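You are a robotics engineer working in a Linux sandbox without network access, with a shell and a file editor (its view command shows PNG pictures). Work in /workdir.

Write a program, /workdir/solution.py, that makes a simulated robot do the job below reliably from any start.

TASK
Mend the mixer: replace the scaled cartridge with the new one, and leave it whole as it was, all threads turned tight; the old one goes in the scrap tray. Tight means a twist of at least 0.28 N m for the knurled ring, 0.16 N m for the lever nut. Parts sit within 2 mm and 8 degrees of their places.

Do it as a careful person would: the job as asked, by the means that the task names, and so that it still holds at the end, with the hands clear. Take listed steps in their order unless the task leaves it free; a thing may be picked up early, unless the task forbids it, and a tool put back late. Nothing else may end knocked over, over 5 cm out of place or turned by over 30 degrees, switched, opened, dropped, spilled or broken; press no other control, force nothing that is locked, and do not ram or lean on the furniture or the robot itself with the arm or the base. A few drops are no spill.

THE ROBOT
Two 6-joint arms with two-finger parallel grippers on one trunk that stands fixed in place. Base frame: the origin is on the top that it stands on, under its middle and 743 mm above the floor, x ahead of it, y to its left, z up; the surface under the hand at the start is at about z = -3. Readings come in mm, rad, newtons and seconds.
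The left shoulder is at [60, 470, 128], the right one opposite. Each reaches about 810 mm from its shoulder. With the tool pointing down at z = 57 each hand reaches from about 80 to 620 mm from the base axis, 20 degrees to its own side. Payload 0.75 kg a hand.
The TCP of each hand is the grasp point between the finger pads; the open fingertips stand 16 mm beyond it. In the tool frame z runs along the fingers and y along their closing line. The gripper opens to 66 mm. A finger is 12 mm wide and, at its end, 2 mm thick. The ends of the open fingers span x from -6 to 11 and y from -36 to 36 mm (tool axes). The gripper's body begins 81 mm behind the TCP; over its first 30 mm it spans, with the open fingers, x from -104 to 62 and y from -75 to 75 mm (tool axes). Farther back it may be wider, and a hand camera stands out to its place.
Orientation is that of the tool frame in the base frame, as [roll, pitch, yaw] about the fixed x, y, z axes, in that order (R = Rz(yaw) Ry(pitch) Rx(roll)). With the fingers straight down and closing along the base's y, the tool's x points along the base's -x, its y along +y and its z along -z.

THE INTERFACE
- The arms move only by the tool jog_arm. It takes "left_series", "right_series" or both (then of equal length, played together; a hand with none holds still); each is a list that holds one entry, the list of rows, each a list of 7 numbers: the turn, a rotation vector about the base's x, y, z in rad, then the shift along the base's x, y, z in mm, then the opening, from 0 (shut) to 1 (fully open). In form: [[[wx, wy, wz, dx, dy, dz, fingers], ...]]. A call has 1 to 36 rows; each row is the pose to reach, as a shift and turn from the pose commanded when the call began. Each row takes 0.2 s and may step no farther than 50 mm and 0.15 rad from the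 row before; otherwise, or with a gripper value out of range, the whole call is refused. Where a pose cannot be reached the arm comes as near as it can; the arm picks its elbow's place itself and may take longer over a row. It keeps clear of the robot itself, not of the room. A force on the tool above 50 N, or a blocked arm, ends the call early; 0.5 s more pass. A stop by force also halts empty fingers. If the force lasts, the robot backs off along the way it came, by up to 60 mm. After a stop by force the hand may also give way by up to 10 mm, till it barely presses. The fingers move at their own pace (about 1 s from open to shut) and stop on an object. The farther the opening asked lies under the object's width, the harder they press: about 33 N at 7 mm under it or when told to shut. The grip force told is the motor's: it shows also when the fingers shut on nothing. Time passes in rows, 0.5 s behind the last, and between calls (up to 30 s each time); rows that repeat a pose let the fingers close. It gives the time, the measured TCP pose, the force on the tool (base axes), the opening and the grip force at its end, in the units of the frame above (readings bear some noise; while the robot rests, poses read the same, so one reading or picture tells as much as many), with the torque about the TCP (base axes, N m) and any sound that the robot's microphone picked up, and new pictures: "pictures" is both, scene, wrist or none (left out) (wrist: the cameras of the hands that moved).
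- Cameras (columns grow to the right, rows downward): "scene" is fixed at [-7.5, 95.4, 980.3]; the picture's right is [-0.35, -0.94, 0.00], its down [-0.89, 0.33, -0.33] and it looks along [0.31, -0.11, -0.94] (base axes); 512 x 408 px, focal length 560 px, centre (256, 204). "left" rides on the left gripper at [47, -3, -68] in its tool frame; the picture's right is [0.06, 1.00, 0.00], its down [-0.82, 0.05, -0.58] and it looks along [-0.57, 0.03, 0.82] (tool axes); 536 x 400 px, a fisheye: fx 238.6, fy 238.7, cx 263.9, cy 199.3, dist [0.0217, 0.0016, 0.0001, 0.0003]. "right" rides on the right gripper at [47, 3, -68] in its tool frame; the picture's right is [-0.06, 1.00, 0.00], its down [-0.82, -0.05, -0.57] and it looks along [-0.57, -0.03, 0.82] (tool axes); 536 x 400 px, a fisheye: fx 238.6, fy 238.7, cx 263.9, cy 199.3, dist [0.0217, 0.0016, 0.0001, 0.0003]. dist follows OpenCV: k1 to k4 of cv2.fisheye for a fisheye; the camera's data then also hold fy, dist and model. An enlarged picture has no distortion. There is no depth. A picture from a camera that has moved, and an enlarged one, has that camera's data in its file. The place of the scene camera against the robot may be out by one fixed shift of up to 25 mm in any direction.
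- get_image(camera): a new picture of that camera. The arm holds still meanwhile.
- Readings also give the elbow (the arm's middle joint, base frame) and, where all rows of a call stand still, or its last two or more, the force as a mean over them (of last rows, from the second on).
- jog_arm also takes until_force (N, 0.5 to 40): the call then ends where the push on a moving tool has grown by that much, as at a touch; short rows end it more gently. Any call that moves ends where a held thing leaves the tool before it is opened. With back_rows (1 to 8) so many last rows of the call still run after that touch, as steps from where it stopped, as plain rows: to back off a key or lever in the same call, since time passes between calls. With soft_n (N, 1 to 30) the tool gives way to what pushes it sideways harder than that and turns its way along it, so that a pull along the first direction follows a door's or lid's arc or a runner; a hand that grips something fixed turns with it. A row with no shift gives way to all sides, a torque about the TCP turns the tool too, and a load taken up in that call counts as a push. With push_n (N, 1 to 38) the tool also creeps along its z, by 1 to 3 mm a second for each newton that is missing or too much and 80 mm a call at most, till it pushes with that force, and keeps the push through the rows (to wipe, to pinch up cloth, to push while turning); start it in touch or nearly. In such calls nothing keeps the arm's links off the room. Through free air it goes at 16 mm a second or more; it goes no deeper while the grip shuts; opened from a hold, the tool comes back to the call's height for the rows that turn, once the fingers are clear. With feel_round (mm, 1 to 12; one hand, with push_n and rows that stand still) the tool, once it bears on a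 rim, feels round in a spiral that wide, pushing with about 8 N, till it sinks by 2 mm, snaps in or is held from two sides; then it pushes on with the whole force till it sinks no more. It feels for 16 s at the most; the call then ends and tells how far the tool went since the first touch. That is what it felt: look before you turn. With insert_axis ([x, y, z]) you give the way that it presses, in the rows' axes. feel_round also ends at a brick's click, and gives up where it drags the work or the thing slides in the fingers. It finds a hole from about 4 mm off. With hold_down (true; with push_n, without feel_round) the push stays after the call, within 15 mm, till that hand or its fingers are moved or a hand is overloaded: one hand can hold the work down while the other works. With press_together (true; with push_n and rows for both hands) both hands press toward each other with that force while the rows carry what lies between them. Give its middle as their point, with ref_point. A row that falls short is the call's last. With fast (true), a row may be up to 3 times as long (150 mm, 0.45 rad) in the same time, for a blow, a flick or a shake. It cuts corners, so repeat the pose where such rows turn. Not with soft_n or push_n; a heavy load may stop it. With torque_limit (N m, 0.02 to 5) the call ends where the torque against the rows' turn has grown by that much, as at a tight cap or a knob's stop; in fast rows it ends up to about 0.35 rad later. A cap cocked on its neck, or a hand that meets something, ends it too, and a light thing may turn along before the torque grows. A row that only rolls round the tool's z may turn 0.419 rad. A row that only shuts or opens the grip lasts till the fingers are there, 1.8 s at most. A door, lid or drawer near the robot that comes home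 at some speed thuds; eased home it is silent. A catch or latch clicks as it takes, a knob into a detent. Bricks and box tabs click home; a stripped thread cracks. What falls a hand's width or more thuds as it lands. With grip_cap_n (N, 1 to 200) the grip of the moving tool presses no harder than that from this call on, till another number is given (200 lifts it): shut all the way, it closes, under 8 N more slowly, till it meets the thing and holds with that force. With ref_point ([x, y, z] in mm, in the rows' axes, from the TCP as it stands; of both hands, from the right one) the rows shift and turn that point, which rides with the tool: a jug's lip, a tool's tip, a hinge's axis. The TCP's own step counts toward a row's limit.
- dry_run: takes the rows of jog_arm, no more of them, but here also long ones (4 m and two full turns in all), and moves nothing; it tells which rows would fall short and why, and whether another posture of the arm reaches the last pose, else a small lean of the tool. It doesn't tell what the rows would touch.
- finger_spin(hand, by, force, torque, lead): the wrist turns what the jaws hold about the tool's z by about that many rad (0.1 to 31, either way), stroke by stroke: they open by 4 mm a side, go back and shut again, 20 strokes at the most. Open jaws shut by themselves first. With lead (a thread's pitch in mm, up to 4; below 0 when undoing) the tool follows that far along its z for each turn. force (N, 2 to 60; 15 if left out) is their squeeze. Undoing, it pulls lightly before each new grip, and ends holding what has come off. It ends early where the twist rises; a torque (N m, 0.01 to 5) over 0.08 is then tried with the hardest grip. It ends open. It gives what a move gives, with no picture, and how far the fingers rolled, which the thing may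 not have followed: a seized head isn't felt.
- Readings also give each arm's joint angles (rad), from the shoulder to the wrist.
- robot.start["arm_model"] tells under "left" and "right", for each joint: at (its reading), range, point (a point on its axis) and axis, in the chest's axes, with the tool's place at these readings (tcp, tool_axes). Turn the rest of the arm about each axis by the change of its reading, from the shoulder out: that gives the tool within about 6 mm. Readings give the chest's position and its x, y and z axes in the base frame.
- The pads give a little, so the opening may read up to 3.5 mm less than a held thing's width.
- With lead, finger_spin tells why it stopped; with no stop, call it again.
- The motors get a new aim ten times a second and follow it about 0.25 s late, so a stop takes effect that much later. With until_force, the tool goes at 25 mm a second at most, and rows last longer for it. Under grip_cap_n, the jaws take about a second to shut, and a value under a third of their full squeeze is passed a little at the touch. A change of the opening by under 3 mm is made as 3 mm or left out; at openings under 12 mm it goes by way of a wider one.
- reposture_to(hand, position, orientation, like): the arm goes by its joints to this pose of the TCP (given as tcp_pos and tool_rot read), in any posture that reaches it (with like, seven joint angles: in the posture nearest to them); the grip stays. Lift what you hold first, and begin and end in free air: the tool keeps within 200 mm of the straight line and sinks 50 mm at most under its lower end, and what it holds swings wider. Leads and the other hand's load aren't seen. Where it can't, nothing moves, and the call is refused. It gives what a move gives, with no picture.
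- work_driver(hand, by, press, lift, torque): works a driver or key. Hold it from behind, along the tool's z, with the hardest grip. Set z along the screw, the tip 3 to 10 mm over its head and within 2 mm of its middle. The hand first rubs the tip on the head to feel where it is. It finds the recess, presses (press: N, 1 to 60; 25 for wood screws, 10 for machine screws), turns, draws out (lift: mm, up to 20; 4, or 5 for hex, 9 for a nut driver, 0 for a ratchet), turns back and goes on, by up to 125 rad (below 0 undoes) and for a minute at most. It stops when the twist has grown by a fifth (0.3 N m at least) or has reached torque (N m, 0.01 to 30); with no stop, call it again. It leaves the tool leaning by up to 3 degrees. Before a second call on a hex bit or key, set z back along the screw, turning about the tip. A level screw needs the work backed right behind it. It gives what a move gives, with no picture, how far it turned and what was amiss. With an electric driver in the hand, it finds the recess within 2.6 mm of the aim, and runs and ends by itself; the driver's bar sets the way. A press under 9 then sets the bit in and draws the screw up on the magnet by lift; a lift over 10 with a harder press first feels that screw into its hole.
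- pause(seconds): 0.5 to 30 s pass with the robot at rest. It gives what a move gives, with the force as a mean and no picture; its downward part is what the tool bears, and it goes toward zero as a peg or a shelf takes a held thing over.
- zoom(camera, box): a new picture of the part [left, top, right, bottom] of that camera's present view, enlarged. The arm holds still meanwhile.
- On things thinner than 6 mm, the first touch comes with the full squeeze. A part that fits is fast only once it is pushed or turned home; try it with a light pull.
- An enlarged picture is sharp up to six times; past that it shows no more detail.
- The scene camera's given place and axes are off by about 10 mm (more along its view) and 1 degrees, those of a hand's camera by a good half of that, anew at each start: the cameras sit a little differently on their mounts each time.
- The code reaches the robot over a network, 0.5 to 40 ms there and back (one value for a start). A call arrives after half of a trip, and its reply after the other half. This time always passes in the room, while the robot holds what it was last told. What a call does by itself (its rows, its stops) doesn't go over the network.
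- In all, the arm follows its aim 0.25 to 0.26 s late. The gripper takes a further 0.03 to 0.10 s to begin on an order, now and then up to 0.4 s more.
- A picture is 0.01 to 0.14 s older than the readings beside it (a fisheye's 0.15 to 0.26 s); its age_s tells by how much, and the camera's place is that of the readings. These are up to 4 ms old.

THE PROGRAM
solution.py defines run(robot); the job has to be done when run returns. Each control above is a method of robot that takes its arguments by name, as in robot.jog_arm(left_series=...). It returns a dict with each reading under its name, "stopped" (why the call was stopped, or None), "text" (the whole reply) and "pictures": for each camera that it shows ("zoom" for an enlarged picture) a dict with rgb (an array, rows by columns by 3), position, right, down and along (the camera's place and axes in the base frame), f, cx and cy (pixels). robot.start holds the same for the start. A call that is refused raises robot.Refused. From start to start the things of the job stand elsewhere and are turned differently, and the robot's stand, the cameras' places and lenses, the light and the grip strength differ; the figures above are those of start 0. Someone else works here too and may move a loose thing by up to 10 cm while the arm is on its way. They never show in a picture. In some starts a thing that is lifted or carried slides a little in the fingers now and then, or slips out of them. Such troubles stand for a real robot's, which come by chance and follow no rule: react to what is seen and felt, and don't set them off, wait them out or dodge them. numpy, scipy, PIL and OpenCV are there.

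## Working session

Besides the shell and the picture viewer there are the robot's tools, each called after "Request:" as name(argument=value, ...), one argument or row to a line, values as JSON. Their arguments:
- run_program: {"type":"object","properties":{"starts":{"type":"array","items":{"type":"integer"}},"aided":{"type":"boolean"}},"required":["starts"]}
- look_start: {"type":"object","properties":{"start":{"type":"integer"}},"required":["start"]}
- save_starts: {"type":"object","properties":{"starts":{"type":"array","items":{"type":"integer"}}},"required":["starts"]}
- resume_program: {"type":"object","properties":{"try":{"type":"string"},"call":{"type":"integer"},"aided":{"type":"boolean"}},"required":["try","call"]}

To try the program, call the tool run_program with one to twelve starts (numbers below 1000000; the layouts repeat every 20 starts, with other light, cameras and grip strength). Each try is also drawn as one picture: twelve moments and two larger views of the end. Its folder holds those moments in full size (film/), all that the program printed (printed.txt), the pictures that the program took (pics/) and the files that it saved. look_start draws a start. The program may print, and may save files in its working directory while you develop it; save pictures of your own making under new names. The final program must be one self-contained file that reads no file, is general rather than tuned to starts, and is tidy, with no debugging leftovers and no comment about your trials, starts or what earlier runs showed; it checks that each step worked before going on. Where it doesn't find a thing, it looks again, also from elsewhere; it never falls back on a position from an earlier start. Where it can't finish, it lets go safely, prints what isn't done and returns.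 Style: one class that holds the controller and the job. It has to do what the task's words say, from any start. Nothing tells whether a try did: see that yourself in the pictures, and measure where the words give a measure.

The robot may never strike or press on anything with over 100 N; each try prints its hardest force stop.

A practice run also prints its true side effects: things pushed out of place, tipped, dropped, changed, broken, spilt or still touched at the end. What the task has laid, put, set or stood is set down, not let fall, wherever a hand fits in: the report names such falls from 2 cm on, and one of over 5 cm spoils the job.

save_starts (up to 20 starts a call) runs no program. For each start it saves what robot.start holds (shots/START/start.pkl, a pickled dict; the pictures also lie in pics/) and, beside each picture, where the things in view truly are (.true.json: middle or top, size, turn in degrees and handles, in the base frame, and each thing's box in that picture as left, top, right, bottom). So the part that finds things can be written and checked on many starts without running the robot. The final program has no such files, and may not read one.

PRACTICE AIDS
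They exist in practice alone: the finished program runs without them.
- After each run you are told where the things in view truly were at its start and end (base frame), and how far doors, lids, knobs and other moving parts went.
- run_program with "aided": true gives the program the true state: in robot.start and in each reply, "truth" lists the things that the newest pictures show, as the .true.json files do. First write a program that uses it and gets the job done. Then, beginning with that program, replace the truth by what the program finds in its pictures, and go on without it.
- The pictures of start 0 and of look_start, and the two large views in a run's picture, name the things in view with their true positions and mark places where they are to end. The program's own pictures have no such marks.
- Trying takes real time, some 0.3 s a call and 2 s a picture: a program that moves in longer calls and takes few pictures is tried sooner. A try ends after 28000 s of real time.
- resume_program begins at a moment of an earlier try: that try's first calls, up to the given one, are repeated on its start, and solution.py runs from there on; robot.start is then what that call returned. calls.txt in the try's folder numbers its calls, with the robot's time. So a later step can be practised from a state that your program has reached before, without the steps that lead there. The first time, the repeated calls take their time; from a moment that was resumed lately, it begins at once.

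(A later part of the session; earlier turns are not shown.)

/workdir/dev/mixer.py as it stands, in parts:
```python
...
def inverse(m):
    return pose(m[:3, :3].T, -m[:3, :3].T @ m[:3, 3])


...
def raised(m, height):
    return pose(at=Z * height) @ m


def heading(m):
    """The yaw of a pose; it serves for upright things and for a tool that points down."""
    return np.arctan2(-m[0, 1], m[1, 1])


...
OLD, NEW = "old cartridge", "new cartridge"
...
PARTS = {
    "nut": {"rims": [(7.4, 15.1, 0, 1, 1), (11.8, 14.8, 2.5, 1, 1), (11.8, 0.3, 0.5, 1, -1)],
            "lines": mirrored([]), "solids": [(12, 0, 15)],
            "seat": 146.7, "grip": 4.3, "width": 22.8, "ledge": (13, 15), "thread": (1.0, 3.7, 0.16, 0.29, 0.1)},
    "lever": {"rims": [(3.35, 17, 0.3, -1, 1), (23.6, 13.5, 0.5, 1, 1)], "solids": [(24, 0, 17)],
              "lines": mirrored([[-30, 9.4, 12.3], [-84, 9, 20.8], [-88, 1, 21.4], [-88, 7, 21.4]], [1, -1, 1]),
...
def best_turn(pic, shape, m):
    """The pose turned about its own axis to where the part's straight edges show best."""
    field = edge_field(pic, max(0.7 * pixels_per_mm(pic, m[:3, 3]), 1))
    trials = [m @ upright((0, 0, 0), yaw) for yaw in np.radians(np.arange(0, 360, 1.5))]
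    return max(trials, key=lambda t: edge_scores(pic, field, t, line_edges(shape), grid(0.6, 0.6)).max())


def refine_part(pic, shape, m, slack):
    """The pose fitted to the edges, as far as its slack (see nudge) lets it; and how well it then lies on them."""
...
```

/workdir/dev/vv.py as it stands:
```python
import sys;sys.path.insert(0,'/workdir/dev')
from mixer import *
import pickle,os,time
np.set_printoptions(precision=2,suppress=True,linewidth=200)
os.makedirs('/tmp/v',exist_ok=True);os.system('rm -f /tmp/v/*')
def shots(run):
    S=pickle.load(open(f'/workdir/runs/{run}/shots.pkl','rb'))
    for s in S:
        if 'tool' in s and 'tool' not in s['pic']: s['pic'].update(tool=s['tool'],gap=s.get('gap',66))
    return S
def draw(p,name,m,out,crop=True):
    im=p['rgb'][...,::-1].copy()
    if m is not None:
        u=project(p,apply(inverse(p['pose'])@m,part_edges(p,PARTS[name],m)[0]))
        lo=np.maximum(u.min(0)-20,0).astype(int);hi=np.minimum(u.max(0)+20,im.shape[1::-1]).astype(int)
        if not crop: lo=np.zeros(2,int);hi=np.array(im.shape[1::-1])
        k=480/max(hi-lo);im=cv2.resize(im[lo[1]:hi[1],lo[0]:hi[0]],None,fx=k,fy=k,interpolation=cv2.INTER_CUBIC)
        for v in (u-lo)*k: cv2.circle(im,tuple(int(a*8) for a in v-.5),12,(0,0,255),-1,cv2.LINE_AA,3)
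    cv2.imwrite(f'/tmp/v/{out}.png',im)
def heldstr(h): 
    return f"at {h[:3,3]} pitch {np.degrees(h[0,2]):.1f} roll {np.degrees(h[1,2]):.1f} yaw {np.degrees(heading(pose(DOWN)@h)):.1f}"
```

Request:
run_program(
  starts=[203,204,205,206,207,209,211,212,214,215,216,217],
  aided=true,
)

```text
start 203: the program ran to its end; ended at 1240 s after 954 calls; force stops 0; side effects: none; picture: runs/037_start203/film.png
truly, at the start (base frame, mm): new cartridge middle [120.0, 39.0, 40.0], turned -60.0 degrees; mixer lever middle [266.0, 109.0, 138.0], turned -103.0 degrees; dome cover middle [298.0, 101.0, 116.0], turned -103.0 degrees; lever nut middle [298.0, 101.0, 151.0], turned -103.0 degrees; scrap tray top [277.0, -203.0, 1.0], turned -127.0 degrees; scrap tray middle [277.0, -203.0, 12.0], turned -127.0 degrees; leaflet middle [541.0, -66.0, 130.0], turned -110.0 degrees
truly, at the end (base frame, mm): new cartridge middle [298.0, 101.0, 110.0], turned -104.0 degrees; mixer lever middle [266.0, 108.0, 138.0], turned -103.0 degrees; knurled ring middle [298.0, 101.0, 107.0], turned 14.0 degrees; dome cover middle [298.0, 101.0, 116.0], turned -105.0 degrees; lever nut middle [298.0, 101.0, 151.0], turned -115.0 degrees; scaled cartridge middle [275.0, -201.0, 44.0], turned 125.0 degrees; scrap tray top [278.0, -203.0, 1.0], turned -127.0 degrees; scrap tray middle [278.0, -203.0, 12.0], turned -127.0 degrees
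done in 1512

start 204: the program ran to its end; ended at 1292 s after 1009 calls; force stops 0; side effects: none; picture: runs/037_start204/film.png
truly, at the start (base frame, mm): new cartridge middle [125.0, 55.0, 35.0], turned -140.0 degrees; mixer lever middle [242.0, 136.0, 132.0], turned -98.0 degrees; dome cover middle [274.0, 132.0, 110.0], turned -98.0 degrees; lever nut middle [274.0, 132.0, 146.0], turned -18.0 degrees; scrap tray top [216.0, -124.0, -5.0], turned -97.0 degrees; leaflet middle [575.0, 212.0, 124.0], turned -101.0 degrees
truly, at the end (base frame, mm): new cartridge middle [273.0, 132.0, 105.0], turned -98.0 degrees; mixer lever middle [241.0, 137.0, 132.0], turned -98.0 degrees; dome cover middle [274.0, 132.0, 110.0], turned -105.0 degrees; lever nut middle [274.0, 132.0, 146.0], turned 44.0 degrees; scaled cartridge middle [212.0, -132.0, 39.0], turned 163.0 degrees; scrap tray top [216.0, -124.0, -5.0], turned -97.0 degrees; leaflet middle [575.0, 212.0, 124.0], turned -101.0 degrees
done in 1593

start 205: the program ran to its end; ended at 1384 s after 1049 calls; force stops 0; side effects: none; picture: runs/037_start205/film.png
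truly, at the start (base frame, mm): new cartridge middle [273.0, -53.0, 42.0], turned -56.0 degrees; mixer lever middle [288.0, 76.0, 139.0], turned -85.0 degrees; dome cover middle [321.0, 79.0, 117.0], turned -85.0 degrees; lever nut middle [321.0, 79.0, 153.0], turned 29.0 degrees; scrap tray top [459.0, -159.0, 3.0], turned -158.0 degrees; scrap tray middle [459.0, -159.0, 14.0], turned -158.0 degrees; leaflet middle [547.0, 209.0, 131.0], turned -84.0 degrees
truly, at the end (base frame, mm): mixer lever middle [289.0, 74.0, 139.0], turned -82.0 degrees; dome cover middle [321.0, 79.0, 117.0], turned 130.0 degrees; lever nut middle [321.0, 79.0, 153.0], turned 23.0 degrees; scaled cartridge middle [442.0, -174.0, 46.0], turned -104.0 degrees; scrap tray top [459.0, -159.0, 3.0], turned -158.0 degrees; leaflet middle [547.0, 209.0, 131.0], turned -84.0 degrees
done in 1676

start 206: the program ran to its end; ended at 1378 s after 1028 calls; force stops 0; side effects: none; picture: runs/037_start206/film.png
truly, at the start (base frame, mm): new cartridge middle [172.0, -131.0, 41.0], turned -110.0 degrees; mixer lever middle [202.0, 122.0, 139.0], turned -83.0 degrees; dome cover middle [235.0, 126.0, 117.0], turned -83.0 degrees; lever nut middle [235.0, 126.0, 152.0], turned -83.0 degrees; scrap tray top [335.0, -112.0, 2.0], turned -92.0 degrees; scrap tray middle [335.0, -112.0, 13.0], turned -92.0 degrees; leaflet middle [552.0, 114.0, 131.0], turned -81.0 degrees
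truly, at the end (base frame, mm): new cartridge middle [234.0, 127.0, 111.0], turned 97.0 degrees; mixer lever middle [202.0, 125.0, 139.0], turned -86.0 degrees; knurled ring middle [235.0, 126.0, 108.0], turned -41.0 degrees; dome cover middle [235.0, 126.0, 117.0], turned -177.0 degrees; lever nut middle [235.0, 126.0, 152.0], turned 119.0 degrees; scaled cartridge middle [328.0, -119.0, 45.0], turned -87.0 degrees; scrap tray top [335.0, -112.0, 2.0], turned -92.0 degrees
done in 1648

start 207: the program ran to its end; ended at 1319 s after 1011 calls; force stops 0; side effects: none; picture: runs/037_start207/film.png
truly, at the start (base frame, mm): new cartridge middle [166.0, -102.0, 42.0], turned -107.0 degrees; mixer lever middle [229.0, 110.0, 140.0], turned -91.0 degrees; dome cover middle [262.0, 109.0, 118.0], turned -91.0 degrees; lever nut middle [262.0, 109.0, 153.0], turned -91.0 degrees; scrap tray top [317.0, -156.0, 3.0], turned -92.0 degrees; scrap tray middle [317.0, -156.0, 14.0], turned -92.0 degrees; leaflet middle [528.0, 208.0, 132.0], turned -89.0 degrees
truly, at the end (base frame, mm): mixer lever middle [228.0, 109.0, 140.0], turned -90.0 degrees; dome cover middle [262.0, 109.0, 118.0], turned -101.0 degrees; lever nut middle [262.0, 109.0, 153.0], turned -179.0 degrees; scaled cartridge middle [312.0, -157.0, 46.0], turned -77.0 degrees; scrap tray top [317.0, -156.0, 3.0], turned -92.0 degrees; leaflet middle [528.0, 208.0, 132.0], turned -89.0 degrees; scrap tray middle [317.0, -156.0, 14.0], turned -92.0 degrees
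done in 1600

start 209: the program ran to its end; ended at 1334 s after 1019 calls; force stops 0; side effects: none; picture: runs/037_start209/film.png
truly, at the start (base frame, mm): new cartridge middle [230.0, -69.0, 37.0], turned -25.0 degrees; mixer lever middle [253.0, 146.0, 134.0], turned -93.0 degrees; dome cover middle [285.0, 144.0, 113.0], turned -93.0 degrees; lever nut middle [285.0, 144.0, 149.0], turned 51.0 degrees; scrap tray top [343.0, -46.0, -2.0], turned -94.0 degrees; leaflet middle [606.0, 133.0, 127.0], turned -80.0 degrees
truly, at the end (base frame, mm): mixer lever middle [253.0, 148.0, 135.0], turned -97.0 degrees; dome cover middle [285.0, 144.0, 113.0], turned -179.0 degrees; lever nut middle [285.0, 144.0, 148.0], turned 32.0 degrees; scaled cartridge middle [322.0, -75.0, 41.0], turned 179.0 degrees; scrap tray top [343.0, -46.0, -2.0], turned -94.0 degrees
done in 1665

start 211: the program ran to its end; ended at 1243 s after 958 calls; force stops 0; side effects: none; picture: runs/037_start211/film.png
truly, at the start (base frame, mm): new cartridge middle [173.0, 14.0, 34.0], turned -91.0 degrees; mixer lever middle [264.0, 118.0, 130.0], turned -98.0 degrees; dome cover middle [297.0, 114.0, 110.0], turned -98.0 degrees; lever nut middle [297.0, 114.0, 146.0], turned -40.0 degrees; scrap tray top [405.0, -164.0, -5.0], turned -90.0 degrees; scrap tray middle [405.0, -164.0, 6.0], turned -90.0 degrees; leaflet middle [637.0, -44.0, 124.0], turned -105.0 degrees
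truly, at the end (base frame, mm): new cartridge middle [296.0, 114.0, 104.0], turned -96.0 degrees; mixer lever middle [264.0, 117.0, 132.0], turned -96.0 degrees; dome cover middle [297.0, 114.0, 110.0], turned -96.0 degrees; lever nut middle [297.0, 114.0, 145.0], turned 108.0 degrees; scaled cartridge middle [399.0, -171.0, 38.0], turned -73.0 degrees; scrap tray top [405.0, -164.0, -5.0], turned -90.0 degrees
done in 1581

start 212: the program ran to its end; ended at 1222 s after 966 calls; force stops 0; side effects: none; picture: runs/037_start212/film.png
truly, at the start (base frame, mm): new cartridge middle [207.0, -22.0, 35.0], turned -133.0 degrees; mixer lever middle [274.0, 109.0, 130.0], turned -88.0 degrees; dome cover middle [307.0, 110.0, 110.0], turned -88.0 degrees; lever nut middle [307.0, 110.0, 147.0], turned -64.0 degrees; scrap tray top [339.0, -132.0, -5.0], turned -102.0 degrees; leaflet middle [627.0, 28.0, 124.0], turned -95.0 degrees; scrap tray middle [339.0, -132.0, 6.0], turned -102.0 degrees
truly, at the end (base frame, mm): new cartridge middle [306.0, 111.0, 105.0], turned -87.0 degrees; mixer lever middle [274.0, 109.0, 132.0], turned -87.0 degrees; knurled ring middle [307.0, 110.0, 101.0], turned 13.0 degrees; dome cover middle [307.0, 110.0, 110.0], turned -94.0 degrees; lever nut middle [307.0, 110.0, 146.0], turned -33.0 degrees; scaled cartridge middle [334.0, -127.0, 39.0], turned -88.0 degrees; scrap tray top [339.0, -132.0, -5.0], turned -102.0 degrees
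done in 1528

start 214: the program ran to its end; ended at 1259 s after 949 calls; force stops 0; side effects: none; picture: runs/037_start214/film.png
truly, at the start (base frame, mm): new cartridge middle [142.0, 8.0, 42.0], turned -67.0 degrees; mixer lever middle [213.0, 160.0, 138.0], turned -78.0 degrees; dome cover middle [245.0, 166.0, 118.0], turned -78.0 degrees; lever nut middle [245.0, 166.0, 154.0], turned -7.0 degrees; scrap tray top [272.0, -109.0, 3.0], turned -49.0 degrees; leaflet middle [579.0, 181.0, 132.0], turned -90.0 degrees
truly, at the end (base frame, mm): new cartridge middle [245.0, 167.0, 112.0], turned -78.0 degrees; mixer lever middle [213.0, 161.0, 140.0], turned -79.0 degrees; dome cover middle [245.0, 166.0, 118.0], turned -4.0 degrees; lever nut middle [245.0, 166.0, 153.0], turned 57.0 degrees; scaled cartridge middle [269.0, -110.0, 46.0], turned -91.0 degrees; scrap tray top [273.0, -108.0, 3.0], turned -49.0 degrees
done in 1596

start 215: the program ran to its end; ended at 1208 s after 929 calls; force stops 0; side effects: none; picture: runs/037_start215/film.png
truly, at the start (base frame, mm): new cartridge middle [135.0, 14.0, 42.0], turned -41.0 degrees; mixer lever middle [277.0, 97.0, 138.0], turned -88.0 degrees; dome cover middle [309.0, 98.0, 117.0], turned -88.0 degrees; lever nut middle [309.0, 98.0, 153.0], turned -121.0 degrees; scrap tray top [388.0, -49.0, 2.0], turned 7.0 degrees; scrap tray middle [388.0, -49.0, 13.0], turned 7.0 degrees; leaflet middle [646.0, 49.0, 131.0], turned -83.0 degrees
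truly, at the end (base frame, mm): new cartridge middle [310.0, 98.0, 112.0], turned -87.0 degrees; mixer lever middle [277.0, 96.0, 139.0], turned -88.0 degrees; knurled ring middle [309.0, 98.0, 108.0], turned -25.0 degrees; dome cover middle [309.0, 98.0, 117.0], turned -58.0 degrees; lever nut middle [309.0, 98.0, 152.0], turned 28.0 degrees; scaled cartridge middle [351.0, -74.0, 46.0], turned -98.0 degrees; scrap tray top [388.0, -49.0, 2.0], turned 7.0 degrees
done in 1504

start 216: the program ran to its end; ended at 1277 s after 980 calls; force stops 0; side effects: none; picture: runs/037_start216/film.png
truly, at the start (base frame, mm): new cartridge middle [111.0, 152.0, 38.0], turned 35.0 degrees; mixer lever middle [193.0, 66.0, 135.0], turned -78.0 degrees; dome cover middle [225.0, 73.0, 113.0], turned -78.0 degrees; lever nut middle [225.0, 73.0, 148.0], turned 4.0 degrees; scrap tray top [123.0, -163.0, -2.0], turned 96.0 degrees; leaflet middle [443.0, 191.0, 127.0], turned -86.0 degrees
truly, at the end (base frame, mm): new cartridge middle [224.0, 73.0, 108.0], turned 103.0 degrees; mixer lever middle [192.0, 65.0, 135.0], turned -77.0 degrees; dome cover middle [225.0, 73.0, 113.0], turned -58.0 degrees; lever nut middle [225.0, 73.0, 148.0], turned -14.0 degrees; scaled cartridge middle [124.0, -172.0, 42.0], turned 170.0 degrees; scrap tray top [123.0, -162.0, -2.0], turned 95.0 degrees; leaflet middle [443.0, 190.0, 127.0], turned -86.0 degrees
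done in 1540

start 217: the program ran to its end; ended at 1548 s after 1209 calls; force stops 0; side effects: none; picture: runs/037_start217/film.png
truly, at the start (base frame, mm): new cartridge middle [147.0, -30.0, 37.0], turned -149.0 degrees; mixer lever middle [283.0, 133.0, 134.0], turned -85.0 degrees; dome cover middle [315.0, 136.0, 112.0], turned -85.0 degrees; lever nut middle [315.0, 136.0, 147.0], turned -85.0 degrees; scrap tray top [432.0, -87.0, -3.0], turned -86.0 degrees; scrap tray middle [432.0, -87.0, 8.0], turned -86.0 degrees; leaflet middle [549.0, 270.0, 126.0], turned -81.0 degrees
truly, at the end (base frame, mm): mixer lever middle [282.0, 134.0, 134.0], turned -86.0 degrees; dome cover middle [315.0, 136.0, 112.0], turned -162.0 degrees; lever nut middle [315.0, 136.0, 147.0], turned -107.0 degrees; scaled cartridge middle [410.0, -121.0, 41.0], turned 67.0 degrees; scrap tray top [432.0, -87.0, -3.0], turned -86.0 degrees; leaflet middle [549.0, 270.0, 126.0], turned -81.0 degrees
done in 1907
```

```bash
cd /workdir; python3 dev/summ.py 037
```

```text
== 037_start203
 feet {'nut': [145.3, 145.1], 'lever': [128.4, 128.5], 'dome': [107.1, 107.1], 'ring': [100.8, 99.3], 'cart': [68.8, 68.8]}
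 twist 0.56(30 37 47 57 56) 0.32(26 31 31 32 33) heard 247:pop 685:snap min score 0.78
   ! [215] look_at_held left -> False  held [seen [ 0.3  0.1 19.5] pitch -5.5 dyaw -0.6 score 0.82
== 037_start204
 feet {'nut': [144.5, 144.5], 'lever': [128.1, 127.8], 'dome': [106.6, 107.7, 106.2], 'ring': [99.3, 98.8], 'cart': [68.3, 68.1]}
 twist 0.53(25 17 23 34 36 42 45 50 54 49 55 48 53 53) 0.33(23 26 27 29 31 33 34) heard 251:pop 721:snap 733:pop 760:snap min score 0.79
   ! [217] look_at_held left -> True  held [ seen [ 1.4  0.2 19.5] pitch -4.8 dyaw 0.2 score 0.86
== 037_start205
 feet {'nut': [145.2, 144.8], 'lever': [129.3, 128.4], 'dome': [106.6, 106.9], 'ring': [99.4, 99.2], 'cart': [68.3, 69.1]}
 twist 0.57(30 41 48 60 57) 0.32(27 31 32 35) heard 251:pop 786:snap min score 0.78
   ! [213] look_at_held left -> False  held [seen [ 1.   0.  20.1] pitch -6.1 dyaw 0.3 score 0.91
   ! [858] look_for left nut [325.4 215.5   2. ] 15 -> None[]
   ! > search left nut
   ! [865] pick left nut -> False
== 037_start206
 feet {'nut': [144.8, 145.0], 'lever': [128.3, 128.1], 'dome': [106.8, 106.9], 'ring': [99.5, 99.4], 'cart': [68.6, 68.5]}
 twist 0.53(35 36 45 53 57) 0.36(31 42 36) heard 263:pop 777:snap min score 0.75
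   ! [226] look_at_held left -> False  held [seen [ 0.4 -0.  17.7] pitch -5.6 dyaw -0.7 score 0.81
== 037_start207
 feet {'nut': [144.8, 145.1], 'lever': [128.7, 128.1], 'dome': [106.9, 107.0], 'ring': [99.4, 99.4], 'cart': [68.8, 68.6]}
 twist 0.58(34 41 49 58 62) 0.35(24 31 35 37) heard 239:pop 750:snap min score 0.67
   ! [207] look_at_held left -> False  held [seen [ 1.5 -0.3 16.8] pitch -6.1 dyaw 0.2 score 0.82
   ! [825] look_for left nut [264.5 250.7  -0.3] 15 -> None[]
   ! > search left nut
   ! [832] pick left nut -> False
== 037_start209
 feet {'nut': [145.1, 144.7], 'lever': [127.8, 127.9], 'dome': [106.7, 106.7], 'ring': [100.3, 118.0, 99.2], 'cart': [68.3, 68.4]}
 twist 0.51(36 28 26 35 39 42 51 47 49 50 49 56 51) 0.33(25 28 32 31 31 31 33 35) heard 237:pop 763:snap min score 0.76
   ! [203] look_at_held left -> False  held [seen [ 1.8  0.3 18. ] pitch -9.8 dyaw -0.5 score 0.84
   ! [298] jog_arm {} stopped: stopped in row 5 (left hand): the held thing left the tool; the commanded pose is now the measured one | stopped in row 5 (left hand): the held thing left the tool; the commanded pose is now the measured 
   ! [346] look_at_held left -> False  held [seen [-0.5  0.  15.6] pitch 20.6 dyaw -0.0 score 0.97
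== 037_start211
 feet {'nut': [145.8, 144.4], 'lever': [127.7, 127.8], 'dome': [106.6, 106.3], 'ring': [100.0, 98.9], 'cart': [68.1, 68.1]}
 twist 0.52(22 22 36 40 41 43 43 52 47 53 50 52 55) 0.32(21 23 23 29 29 35 32) heard 226:pop 673:snap min score 0.73
   ! [194] look_at_held left -> True  held [ seen [ 0.7  0.1 18.6] pitch -5.1 dyaw 0.4 score 0.84
   ! [708] look_at_held left -> False  held [seen [ 2.2 -0.2 19.5] pitch -5.3 dyaw 1.0 score 0.87
   ! [708] lower_onto lever -> False
   ! [716] look_at_held left -> False  held [seen [ 1.3  0.1 21.1] pitch -4.4 dyaw 0.2 score 0.89
== 037_start212
 feet {'nut': [145.6, 144.3], 'lever': [127.6, 127.8], 'dome': [106.4, 106.3], 'ring': [100.0, 98.9], 'cart': [68.1, 68.2]}
 twist 0.50(26 32 40 45 46 50 51) 0.31(31 36 31 28 26 22 21 21 14 19 25) heard 247:pop 709:snap min score 0.81
   ! [414] spot_is_as_known right tray [ 324.  -144.    -2.9] -> False
   ! [736] look_at_held left -> True  held [-seen [-1.3 -0.3 18.6] pitch 3.6 dyaw -0.5 score 0.90
== 037_start214
 feet {'nut': [145.2, 144.0], 'lever': [127.3, 127.4], 'dome': [106.5, 107.1], 'ring': [98.7, 98.7], 'cart': [67.9, 67.8]}
 twist 0.52(37 49 55 52) 0.32(22 24 23 29 35 30 32 36) heard 229:pop 703:snap min score 0.74
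   ! [196] look_at_held left -> False  held [seen [ 0.6  0.  18.5] pitch -6.3 dyaw 0.5 score 0.74
== 037_start215
 feet {'nut': [146.5, 145.8], 'lever': [129.6, 129.2], 'dome': [108.5, 107.6], 'ring': [100.1, 100.1], 'cart': [69.7, 69.4]}
 twist 0.57(34 37 48 57 57) 0.35(26 28 36 35) heard 239:pop 696:snap min score 0.8
== 037_start216
 feet {'nut': [144.4, 144.2], 'lever': [127.5, 128.1], 'dome': [106.3, 106.2], 'ring': [99.8, 99.6], 'cart': [68.2, 68.0]}
 twist 0.51(41 51 51) 0.31(22 25 27 31 31) heard 244:pop 683:snap min score 0.71
   ! [54] look_for left new cartridge [534.9 266.4  -3.7] 30 -> None[0.29, 0.29, 0.18, 0.22]
   ! [210] look_at_held left -> False  held [seen [-0.3  0.1 20.3] pitch -5.2 dyaw 0.5 score 0.73
   ! [710] jog_arm {} stopped: stopped in row 9 (left hand): the held thing left the tool; the commanded pose is now the measured one | stopped in row 9 (left hand): the held thing left the tool; the commanded pose is now the measured 
   ! > search left lever
== 037_start217
 feet {'nut': [145.1, 145.4], 'lever': [128.7, 128.8], 'dome': [107.1, 108.5, 107.2], 'ring': [100.3, 104.2, 99.6], 'cart': [68.9, 69.0]}
 twist 0.51(24 32 38 47 38 32 37 45 51 55) 0.34(26 31 31 30 31 30 34 28 32 31 32 31 39 34) heard 253:pop 877:snap 891:pop 920:snap min score 0.74
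   ! [216] look_at_held left -> False  held [seen [ 0.9  0.1 19.7] pitch -5.8 dyaw 0.2 score 0.89
   ! [431] spot_is_as_known right tray [ 408.  -120.    -2.1] -> False
   ! [624] jog_arm {} stopped: stopped in row 3 (left hand): the held thing left the tool; the commanded pose is now the measured one | stopped in row 3 (left hand): the held thing left the tool; the commanded pose is now the measured 
   ! [944] look_at_held left -> False  held [seen [ 1.5  0.1 19.9] pitch -5.7 dyaw 0.6 score 0.84
   ! [944] lower_onto lever -> False
   ! [951] look_at_held left -> False  held [seen [ 0.4  0.2 21.5] pitch -4.8 dyaw -0.2 score 0.81
```

```bash
cd /workdir; f(){ sed -e 's/ grip [0-9.]* F/ F/' | cut -c1-200; }; echo 209; grep -E "^(29[3-9]|30[0-2]) " runs/037_start209/moves.txt | f; grep -A22 "\[298\] jog" runs/037_start209/log.txt | grep -v cand | f; echo 216; grep -E "^(70[5-9]|71[0-3]) " runs/037_start216/moves.txt | f; grep -B4 -A12 "\[710\] jog" runs/037_start216/log.txt | grep -v cand | f; echo 217;  grep -E "^(62[0-7]) " runs/037_start217/moves.txt | f; grep -B6 -A22 "\[624\] jog" runs/037_start217/log.txt | grep -v cand | f; echo dome;  grep -E "^(87[6-9]|88[0-6]) " runs/037_start217/moves.txt | f
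```

```text
209
294 left 0 tip [  0.   -0.  112.6] tilt [0.2 0.2] yaw 167.0 gap 39.8 F [0.8, -0.1, -10.6] Tz -0.01
296 left 0 tip [ -0.3   0.  119.8] tilt [0.7 0.6] yaw 87.3 gap 39.8 F [-0.3, -0.3, -4.2] Tz 0.01
297 left 0 tip [ -0.   -0.1 177.4] tilt [0.1 0.3] yaw 87.2 gap 39.8 F [0.9, -1.5, -4.3] Tz 0.0
298 left None tip [ -9.3   7.4 177.4] tilt [0.2 0.2] yaw 72.5 gap 0.0 F [0.7, -1.3, 0.1] Tz 0.02
300 left 0 tip [ -9.4   7.3 177.4] tilt [0.2 0.2] yaw 72.5 gap 54.6 F [0.0, -0.1, 1.1] Tz 0.0
301 left None tip [ -9.    6.8 191.4] tilt [0.3 0.4] yaw 72.4 gap 54.6 F [0.4, -1.1, -4.2] Tz -0.01
302 left None tip [  0.3   0.7 192.5] tilt [ 0.4 -0.1] yaw 0.3 gap 54.6 F [-3.7, 4.7, -2.9] Tz 0.0
  [298] jog_arm {} stopped: stopped in row 5 (left hand): the held thing left the tool; the commanded pose is now the measured one | stopped in row 5 (left hand): the held thing left the tool; the com
> recover ring
  [328] press left [285.5 145.8 123.1]@-3 3.00 -> 25.35 tip [  0.3   0.2 136. ] tilt [-0.1 -0.2] yaw 0.2 gap 31.2 F [0.5, 0.2, 14.3] Tz 0.05
 [330] feel_foot ring -> 118.05 
[330] recover ring -> 118.05 
> unscrew ring 118.05
 [334] grip left ring [285.5 145.8 101.1]@-3 -> True tip [  0.3  -0.7 114.4] tilt [-0.4  0.2] yaw 167.0 gap 39.8 F [1.5, -1.1, 8.9] Tz 0.03 held [-0.4  0.  25.8] pitch -0.1
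  rolls *-2
[337] unscrew ring 118.05 -> None 
> set_down left aside
 [338] plan_spot left aside -> [167.8 240.5  21.2]@-93 
 [343] spot_is_as_known left aside [168.  240.   -4.6] -> True 
   seen [-0.5  0.  15.6] pitch 20.6 dyaw -0.0 score 0.97
 [346] look_at_held left -> False  held [-0.5  0.  15.6] pitch 20.6
 [352] press left [167.5 234.9  -1.9]@-93 -> 12.49 tip [-122.8   89.6   -0.8] tilt [21.  -0.6] yaw -90.7 gap 39.8 F [-4.1, 9.7, 19.4] Tz -0.07
 [354] release left -> None tip [-121.6   89.9   -0.5] tilt [21.1 -1. ] yaw -90.8 gap 54.3 F [0.8, 1.0, 1.5] Tz -0.02
 [357] look_for left ring [167.6 241.2  -4.1] 15 -> [167.6 241.7  -4.4]@-0 
[357] set_down left aside -> aside 
== checkpoint 4 call 357 t 513.4
# 5 take off the old cartridge
 [370] press left [285.5 145.8 127.7]@-3 3.00 -> 5.66 tip [  0.5  -0.  120.9] tilt [-0.2 -0.3] yaw 0.2 gap 16.9 F [-1.0, 0.4, 14.0] Tz -0.01
[372] feel_foot old cartridge -> 68.26 
216
708 left 0 tip [-187.2  126.2   11.7] tilt [0.9 0.2] yaw 164.2 gap 47.6 F [-0.5, -1.3, -6.0] Tz 0.03
709 left None tip [-187.2  126.    11.7] tilt [0.8 0.2] yaw 164.2 gap 47.6 F [-0.1, -0.5, 0.2] Tz -0.04
710 left None tip [-186.9  123.7  116.2] tilt [ 0.9 -0. ] yaw 164.4 gap 0.0 F [-0.5, -2.8, 1.9] Tz 0.01
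713 left None tip [-186.8  123.9  246.1] tilt [ 1.  -0.2] yaw 164.5 gap 65.9 F [-0.4, 5.5, -4.3] Tz 0.0
 [705] look_for left lever [ 23.7 155.8  -4.3] 15 -> [ 23.4 155.4  -4.3]@-2 
 [707] grip left lever [ 23.4 155.4  -4.3]@-2 -> True tip [-187.7  124.9    2.3] tilt [0.3 0.4] yaw 164.1 gap 47.6 F [0.5, 1.2, 0.1] Tz 0.01 held [ 0.4  0.  19.9] pitch -0.4
[709] pick left lever -> True 
> lower_onto lever
  [710] jog_arm {} stopped: stopped in row 9 (left hand): the held thing left the tool; the commanded pose is now the measured one | stopped in row 9 (left hand): the held thing left the tool; the com
> recover lever
 > search left lever
  [718] look_for left lever [ 35.7 144.3  -4.3] 30 -> [ 35.4 144.9  -4.3]@23 
 [718] search left lever -> None 
[718] recover lever -> None 
> pick left lever
 [718] best_grasp left lever [ 35.4 144.9  -4.3]@23 -> (-2.73, 0) 
217
620 left 6 tip [ -0.5  -0.7 120.3] tilt [-0.4 -0.3] yaw 82.1 gap 39.5 F [2.3, -3.2, 17.3] Tz -0.01
621 left 6 tip [ -0.5  -0.7 120.4] tilt [-0.4 -0.3] yaw 82.1 gap 39.5 F [2.3, -2.9, 16.1] Tz -0.04
622 left 0 tip [ -1.3   0.4 122.7] tilt [ 0.  -0.1] yaw 82.2 gap 39.5 F [0.3, -2.1, -4.7] Tz -0.02
 [537] look_at_held left -> True  held [-0.2  0.  26.2] pitch 0.1
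 [560] press left [310.9 136.2 115.8]@87 6 -> 13.66 tip [ -0.1  -0.6 118.5] tilt [-0.3 -0.2] yaw 82.0 gap 39.5 F [-0.9, 0.2, 13.3] Tz 0.03
 [579] press left [310.3 136.8 115.8]@87 6 -> 13.86 tip [ -0.4  -0.3 118.7] tilt [-0.3 -0.2] yaw 82.0 gap 39.5 F [-0.9, -1.1, 12.9] Tz 0.01
 [599] press left [311.  134.9 115.8]@87 6 -> 13.97 tip [ -0.2  -0.8 118.8] tilt [-0.2 -0.2] yaw 82.1 gap 39.5 F [-3.0, 6.4, 10.8] Tz 0.0
 [612] press left [311.9 137.4 115.8]@87 6 -> 15.15 tip [  0.3  -0.4 120. ] tilt [-0.3 -0.4] yaw 81.9 gap 39.5 F [-1.0, -0.4, 11.8] Tz 0.02
 [621] press left [309.2 135.9 115.8]@87 6 -> 15.55 tip [ -0.5  -0.7 120.4] tilt [-0.4 -0.3] yaw 82.1 gap 39.5 F [2.3, -2.9, 16.1] Tz -0.04
  [624] jog_arm {} stopped: stopped in row 3 (left hand): the held thing left the tool; the commanded pose is now the measured one | stopped in row 3 (left hand): the held thing left the tool; the com
> recover ring
  [660] press left [311.  136.3 121.5]@5 3.00 -> 11.49 tip [  0.9  -0.4 122.1] tilt [-0.5 -0.3] yaw -0.0 gap 30.7 F [0.6, -0.7, 13.6] Tz 0.01
 [662] feel_foot ring -> 104.19 
[662] recover ring -> 104.19 
> unscrew ring 104.19
 [673] grip left ring [311.  136.3  99.1]@5 -> True tip [  0.3  -0.3 115.1] tilt [-0.3  0. ] yaw 161.1 gap 39.5 F [0.9, -0.2, 1.0] Tz 0.0 held [-0.4  0.  26.9] pitch 0.1
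  rolls *4
[676] unscrew ring 104.19 -> None 
> lower_onto ring
   seen [-0.3  0.  26.1] pitch -1.4 dyaw -0.0 score 0.86
 [680] look_at_held left -> True  held [-0.4  0.  26.9] pitch 0.1
 [701] press left [311.1 135.9 116.5]@87 6 -> 9.80 tip [ -0.1  -0.8 115.3] tilt [-0.2  0.2] yaw 82.0 gap 39.5 F [-2.2, 0.7, 18.3] Tz 0.06
[701] lower_onto ring -> True 
> screw_on ring
   rolls *7 *7 *4 *5 *0 *5 *3 *5 *0 *3 *4 *1 5
 [717] release left -> None tip [  1.5  -2.  113.2] tilt [-1.4 -0.4] yaw 161.2 gap 55.4 F [3.8, -5.4, 0.4] Tz 0.0
 [727] grip left ring [311.  136.3  98.4]@5 -> True tip [ -0.2   0.1 114.7] tilt [-0.1  0.4] yaw 81.8 gap 40.1 F [-1.2, 2.9, 0.8] Tz 0.03 held [ 0.   0.  27.3] pitch 0.1
   rolls *2 *1 *6 *5 *4 *4 *2 *-3 *0 *3 *-2 *0 3
 [743] release left -> None tip [  0.3  -1.7 113.1] tilt [-1.5 -0. ] yaw 161.2 gap 55.0 F [0.6, -0.6, -2.8] Tz -0.02
 [747] grip left ring [311.  136.3  97.2]@5 -> True tip [ -0.1   0.3 112.5] tilt [ 0.1 -0.1] yaw 82.0 gap 39.7 F [-4.7, 6.0, -0.5] Tz 0.0 held [ 0.3  0.  26.3] pitch -0.1
   rolls *4 *3 *1 *3 *3 *5 *1 *3 *3 *-1 *-2 *1 6
 [763] release left -> None tip [  0.3  -1.7 109.9] tilt [-1.6  0.2] yaw 160.9 gap 54.6 F [3.2, -5.1, 1.2] Tz 0.02
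dome
876 left 10 tip [ -0.9  -0.7 128.6] tilt [-0.1 -0.3] yaw 0.1 gap 25.2 F [-1.2, 1.7, 15.8] Tz -0.03
877 left 15 tip [ -1.2  -0.7 127.6] tilt [ 0.3 -0.1] yaw -0.0 gap 25.0 F [-1.5, 0.0, 26.5] Tz 0.01
878 left 18 tip [ -1.3  -0.7 127.7] tilt [ 0.  -0.3] yaw -0.0 gap 25.0 F [2.7, -4.6, 23.6] Tz -0.01
879 left 23 tip [ -1.2  -0.7 127.6] tilt [-0. -0.] yaw -0.0 gap 25.0 F [-3.1, 2.5, 29.2] Tz 0.01
880 left 28 tip [ -1.2  -0.7 127.5] tilt [-0. -0.] yaw -0.0 gap 25.0 F [-1.6, 0.0, 36.1] Tz 0.02
881 left 30 tip [ -1.2  -0.7 127.5] tilt [-0.1 -0.1] yaw -0.0 gap 25.0 F [-0.1, -1.7, 38.7] Tz 0.02
882 left 30 tip [ -1.2  -0.7 127.5] tilt [-0.1 -0. ] yaw -0.0 gap 25.0 F [-2.1, 3.3, 37.1] Tz 0.02
883 left 0 tip [ -1.8   0.  129.1] tilt [0.1 0. ] yaw 0.1 gap 25.2 F [-3.1, 3.3, -1.6] Tz 0.01
884 left 0 tip [ -1.9  -0.6 138. ] tilt [ 0.4 -0.1] yaw 0.1 gap 25.2 F [0.7, -1.7, -3.0] Tz -0.03
```

```bash
cd /workdir/dev && cat > /tmp/a.py <<'E'
import sys;sys.path.insert(0,'/workdir/dev')
from vv import *
import glob
for d in sorted(glob.glob('/workdir/runs/037*')):
    P=pickle.load(open(d+'/pics.pkl','rb'));t0=P[8]['truth'];y0=t0['dome cover']['yaw']
    seq=[];cs=[]
    for p in P[20:]:
        t=p['truth'];l=t['mixer lever'];c=t.get('new cartridge')
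        if c and c['centre'][2]>90 and c['centre'][2]<120:
            v=((c['yaw']-y0+90)%180-90,c['tilt'])
            if not cs or cs[-1]!=v: cs.append(v)
            if 125<l['centre'][2]<145:
                v=(l['yaw']-y0,l['tilt'])
                if not seq or seq[-1]!=v: seq.append(v)
    pic=P[-1]['pic'];M=P[-1]['mixer'];S=raised(M,129.7);m,s=refine_part(pic,PARTS['lever'],best_turn(pic,PARTS['lever'],S),on_table)
    print(d[-3:],'lever',seq,'cart',cs,'seen',round(np.degrees(heading(m)-heading(M)),1),(inverse(M)@m)[:2,3],round(s,2),'mixer err',round(np.degrees(heading(M))-y0-90,1))
    if d.endswith('209'):
        cv2.imwrite('/tmp/v/a.png',pic['rgb'][...,::-1])
        for p in P:
            if p['pic']['held'] and p['pic']['held'][0]==NEW and p['pic'].get('model')!='fisheye': cv2.imwrite('/tmp/v/b.png',p['pic']['rgb'][...,::-1])
E
python3 /tmp/a.py; ls /workdir/runs/00[1-4]*/ | head -40
```

```text
203 lever [(-1.0, 5), (0.0, 0)] cart [(-1.0, 0)] seen 0.8 [ 0.39 -0.87] 0.66 mixer err -1.3
204 lever [(0.0, 5), (0.0, 0)] cart [(0.0, 0)] seen -0.0 [-0.7  -0.01] 0.65 mixer err -0.1
205 lever [(-1.0, 5), (3.0, 0)] cart [(-1.0, 0), (0.0, 0)] seen 2.5 [0.43 0.32] 0.66 mixer err -0.9
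206 lever [(0.0, 5), (-3.0, 0)] cart [(0.0, 0)] seen -3.4 [0.58 0.81] 0.71 mixer err -0.6
207 lever [(1.0, 5), (1.0, 0)] cart [(2.0, 0), (1.0, 0)] seen 1.5 [-0.84  0.2 ] 0.66 mixer err -0.8
209 lever [(-1.0, 5), (-4.0, 0)] cart [(-1.0, 0)] seen -4.0 [ 0.19 -0.  ] 0.65 mixer err -0.0
211 lever [(2.0, 5), (2.0, 0)] cart [(1.0, 0), (2.0, 0)] seen 2.3 [-0.69  0.06] 0.64 mixer err -0.1
212 lever [(0.0, 5), (1.0, 0)] cart [(0.0, 0), (1.0, 0)] seen 0.6 [-0.17  0.06] 0.67 mixer err -0.4
214 lever [(0.0, 5), (-1.0, 0)] cart [(0.0, 0)] seen -0.1 [0.45 0.75] 0.68 mixer err -0.0
215 lever [(1.0, 5), (0.0, 0)] cart [(1.0, 0)] seen -0.5 [ 0.25 -0.4 ] 0.65 mixer err 0.5
216 lever [(2.0, 5), (1.0, 0)] cart [(0.0, 0), (2.0, 0), (1.0, 0)] seen 1.4 [-0.66 -0.24] 0.68 mixer err 0.8
217 lever [(-1.0, 5), (-1.0, 0)] cart [(0.0, 0), (2.0, 0), (-1.0, 0)] seen -2.3 [-0.3  -0.28] 0.69 mixer err 0.3
/workdir/runs/002_start0/:
calls.txt
film.png
printed.txt
solution.py

/workdir/runs/003_start0/:
calls.txt
film.png
printed.txt
solution.py

/workdir/runs/004_start0/:
calls.txt
film.png
log.txt
printed.txt
solution.py

/workdir/runs/004_start6/:
calls.txt
film.png
log.txt
printed.txt
solution.py
```

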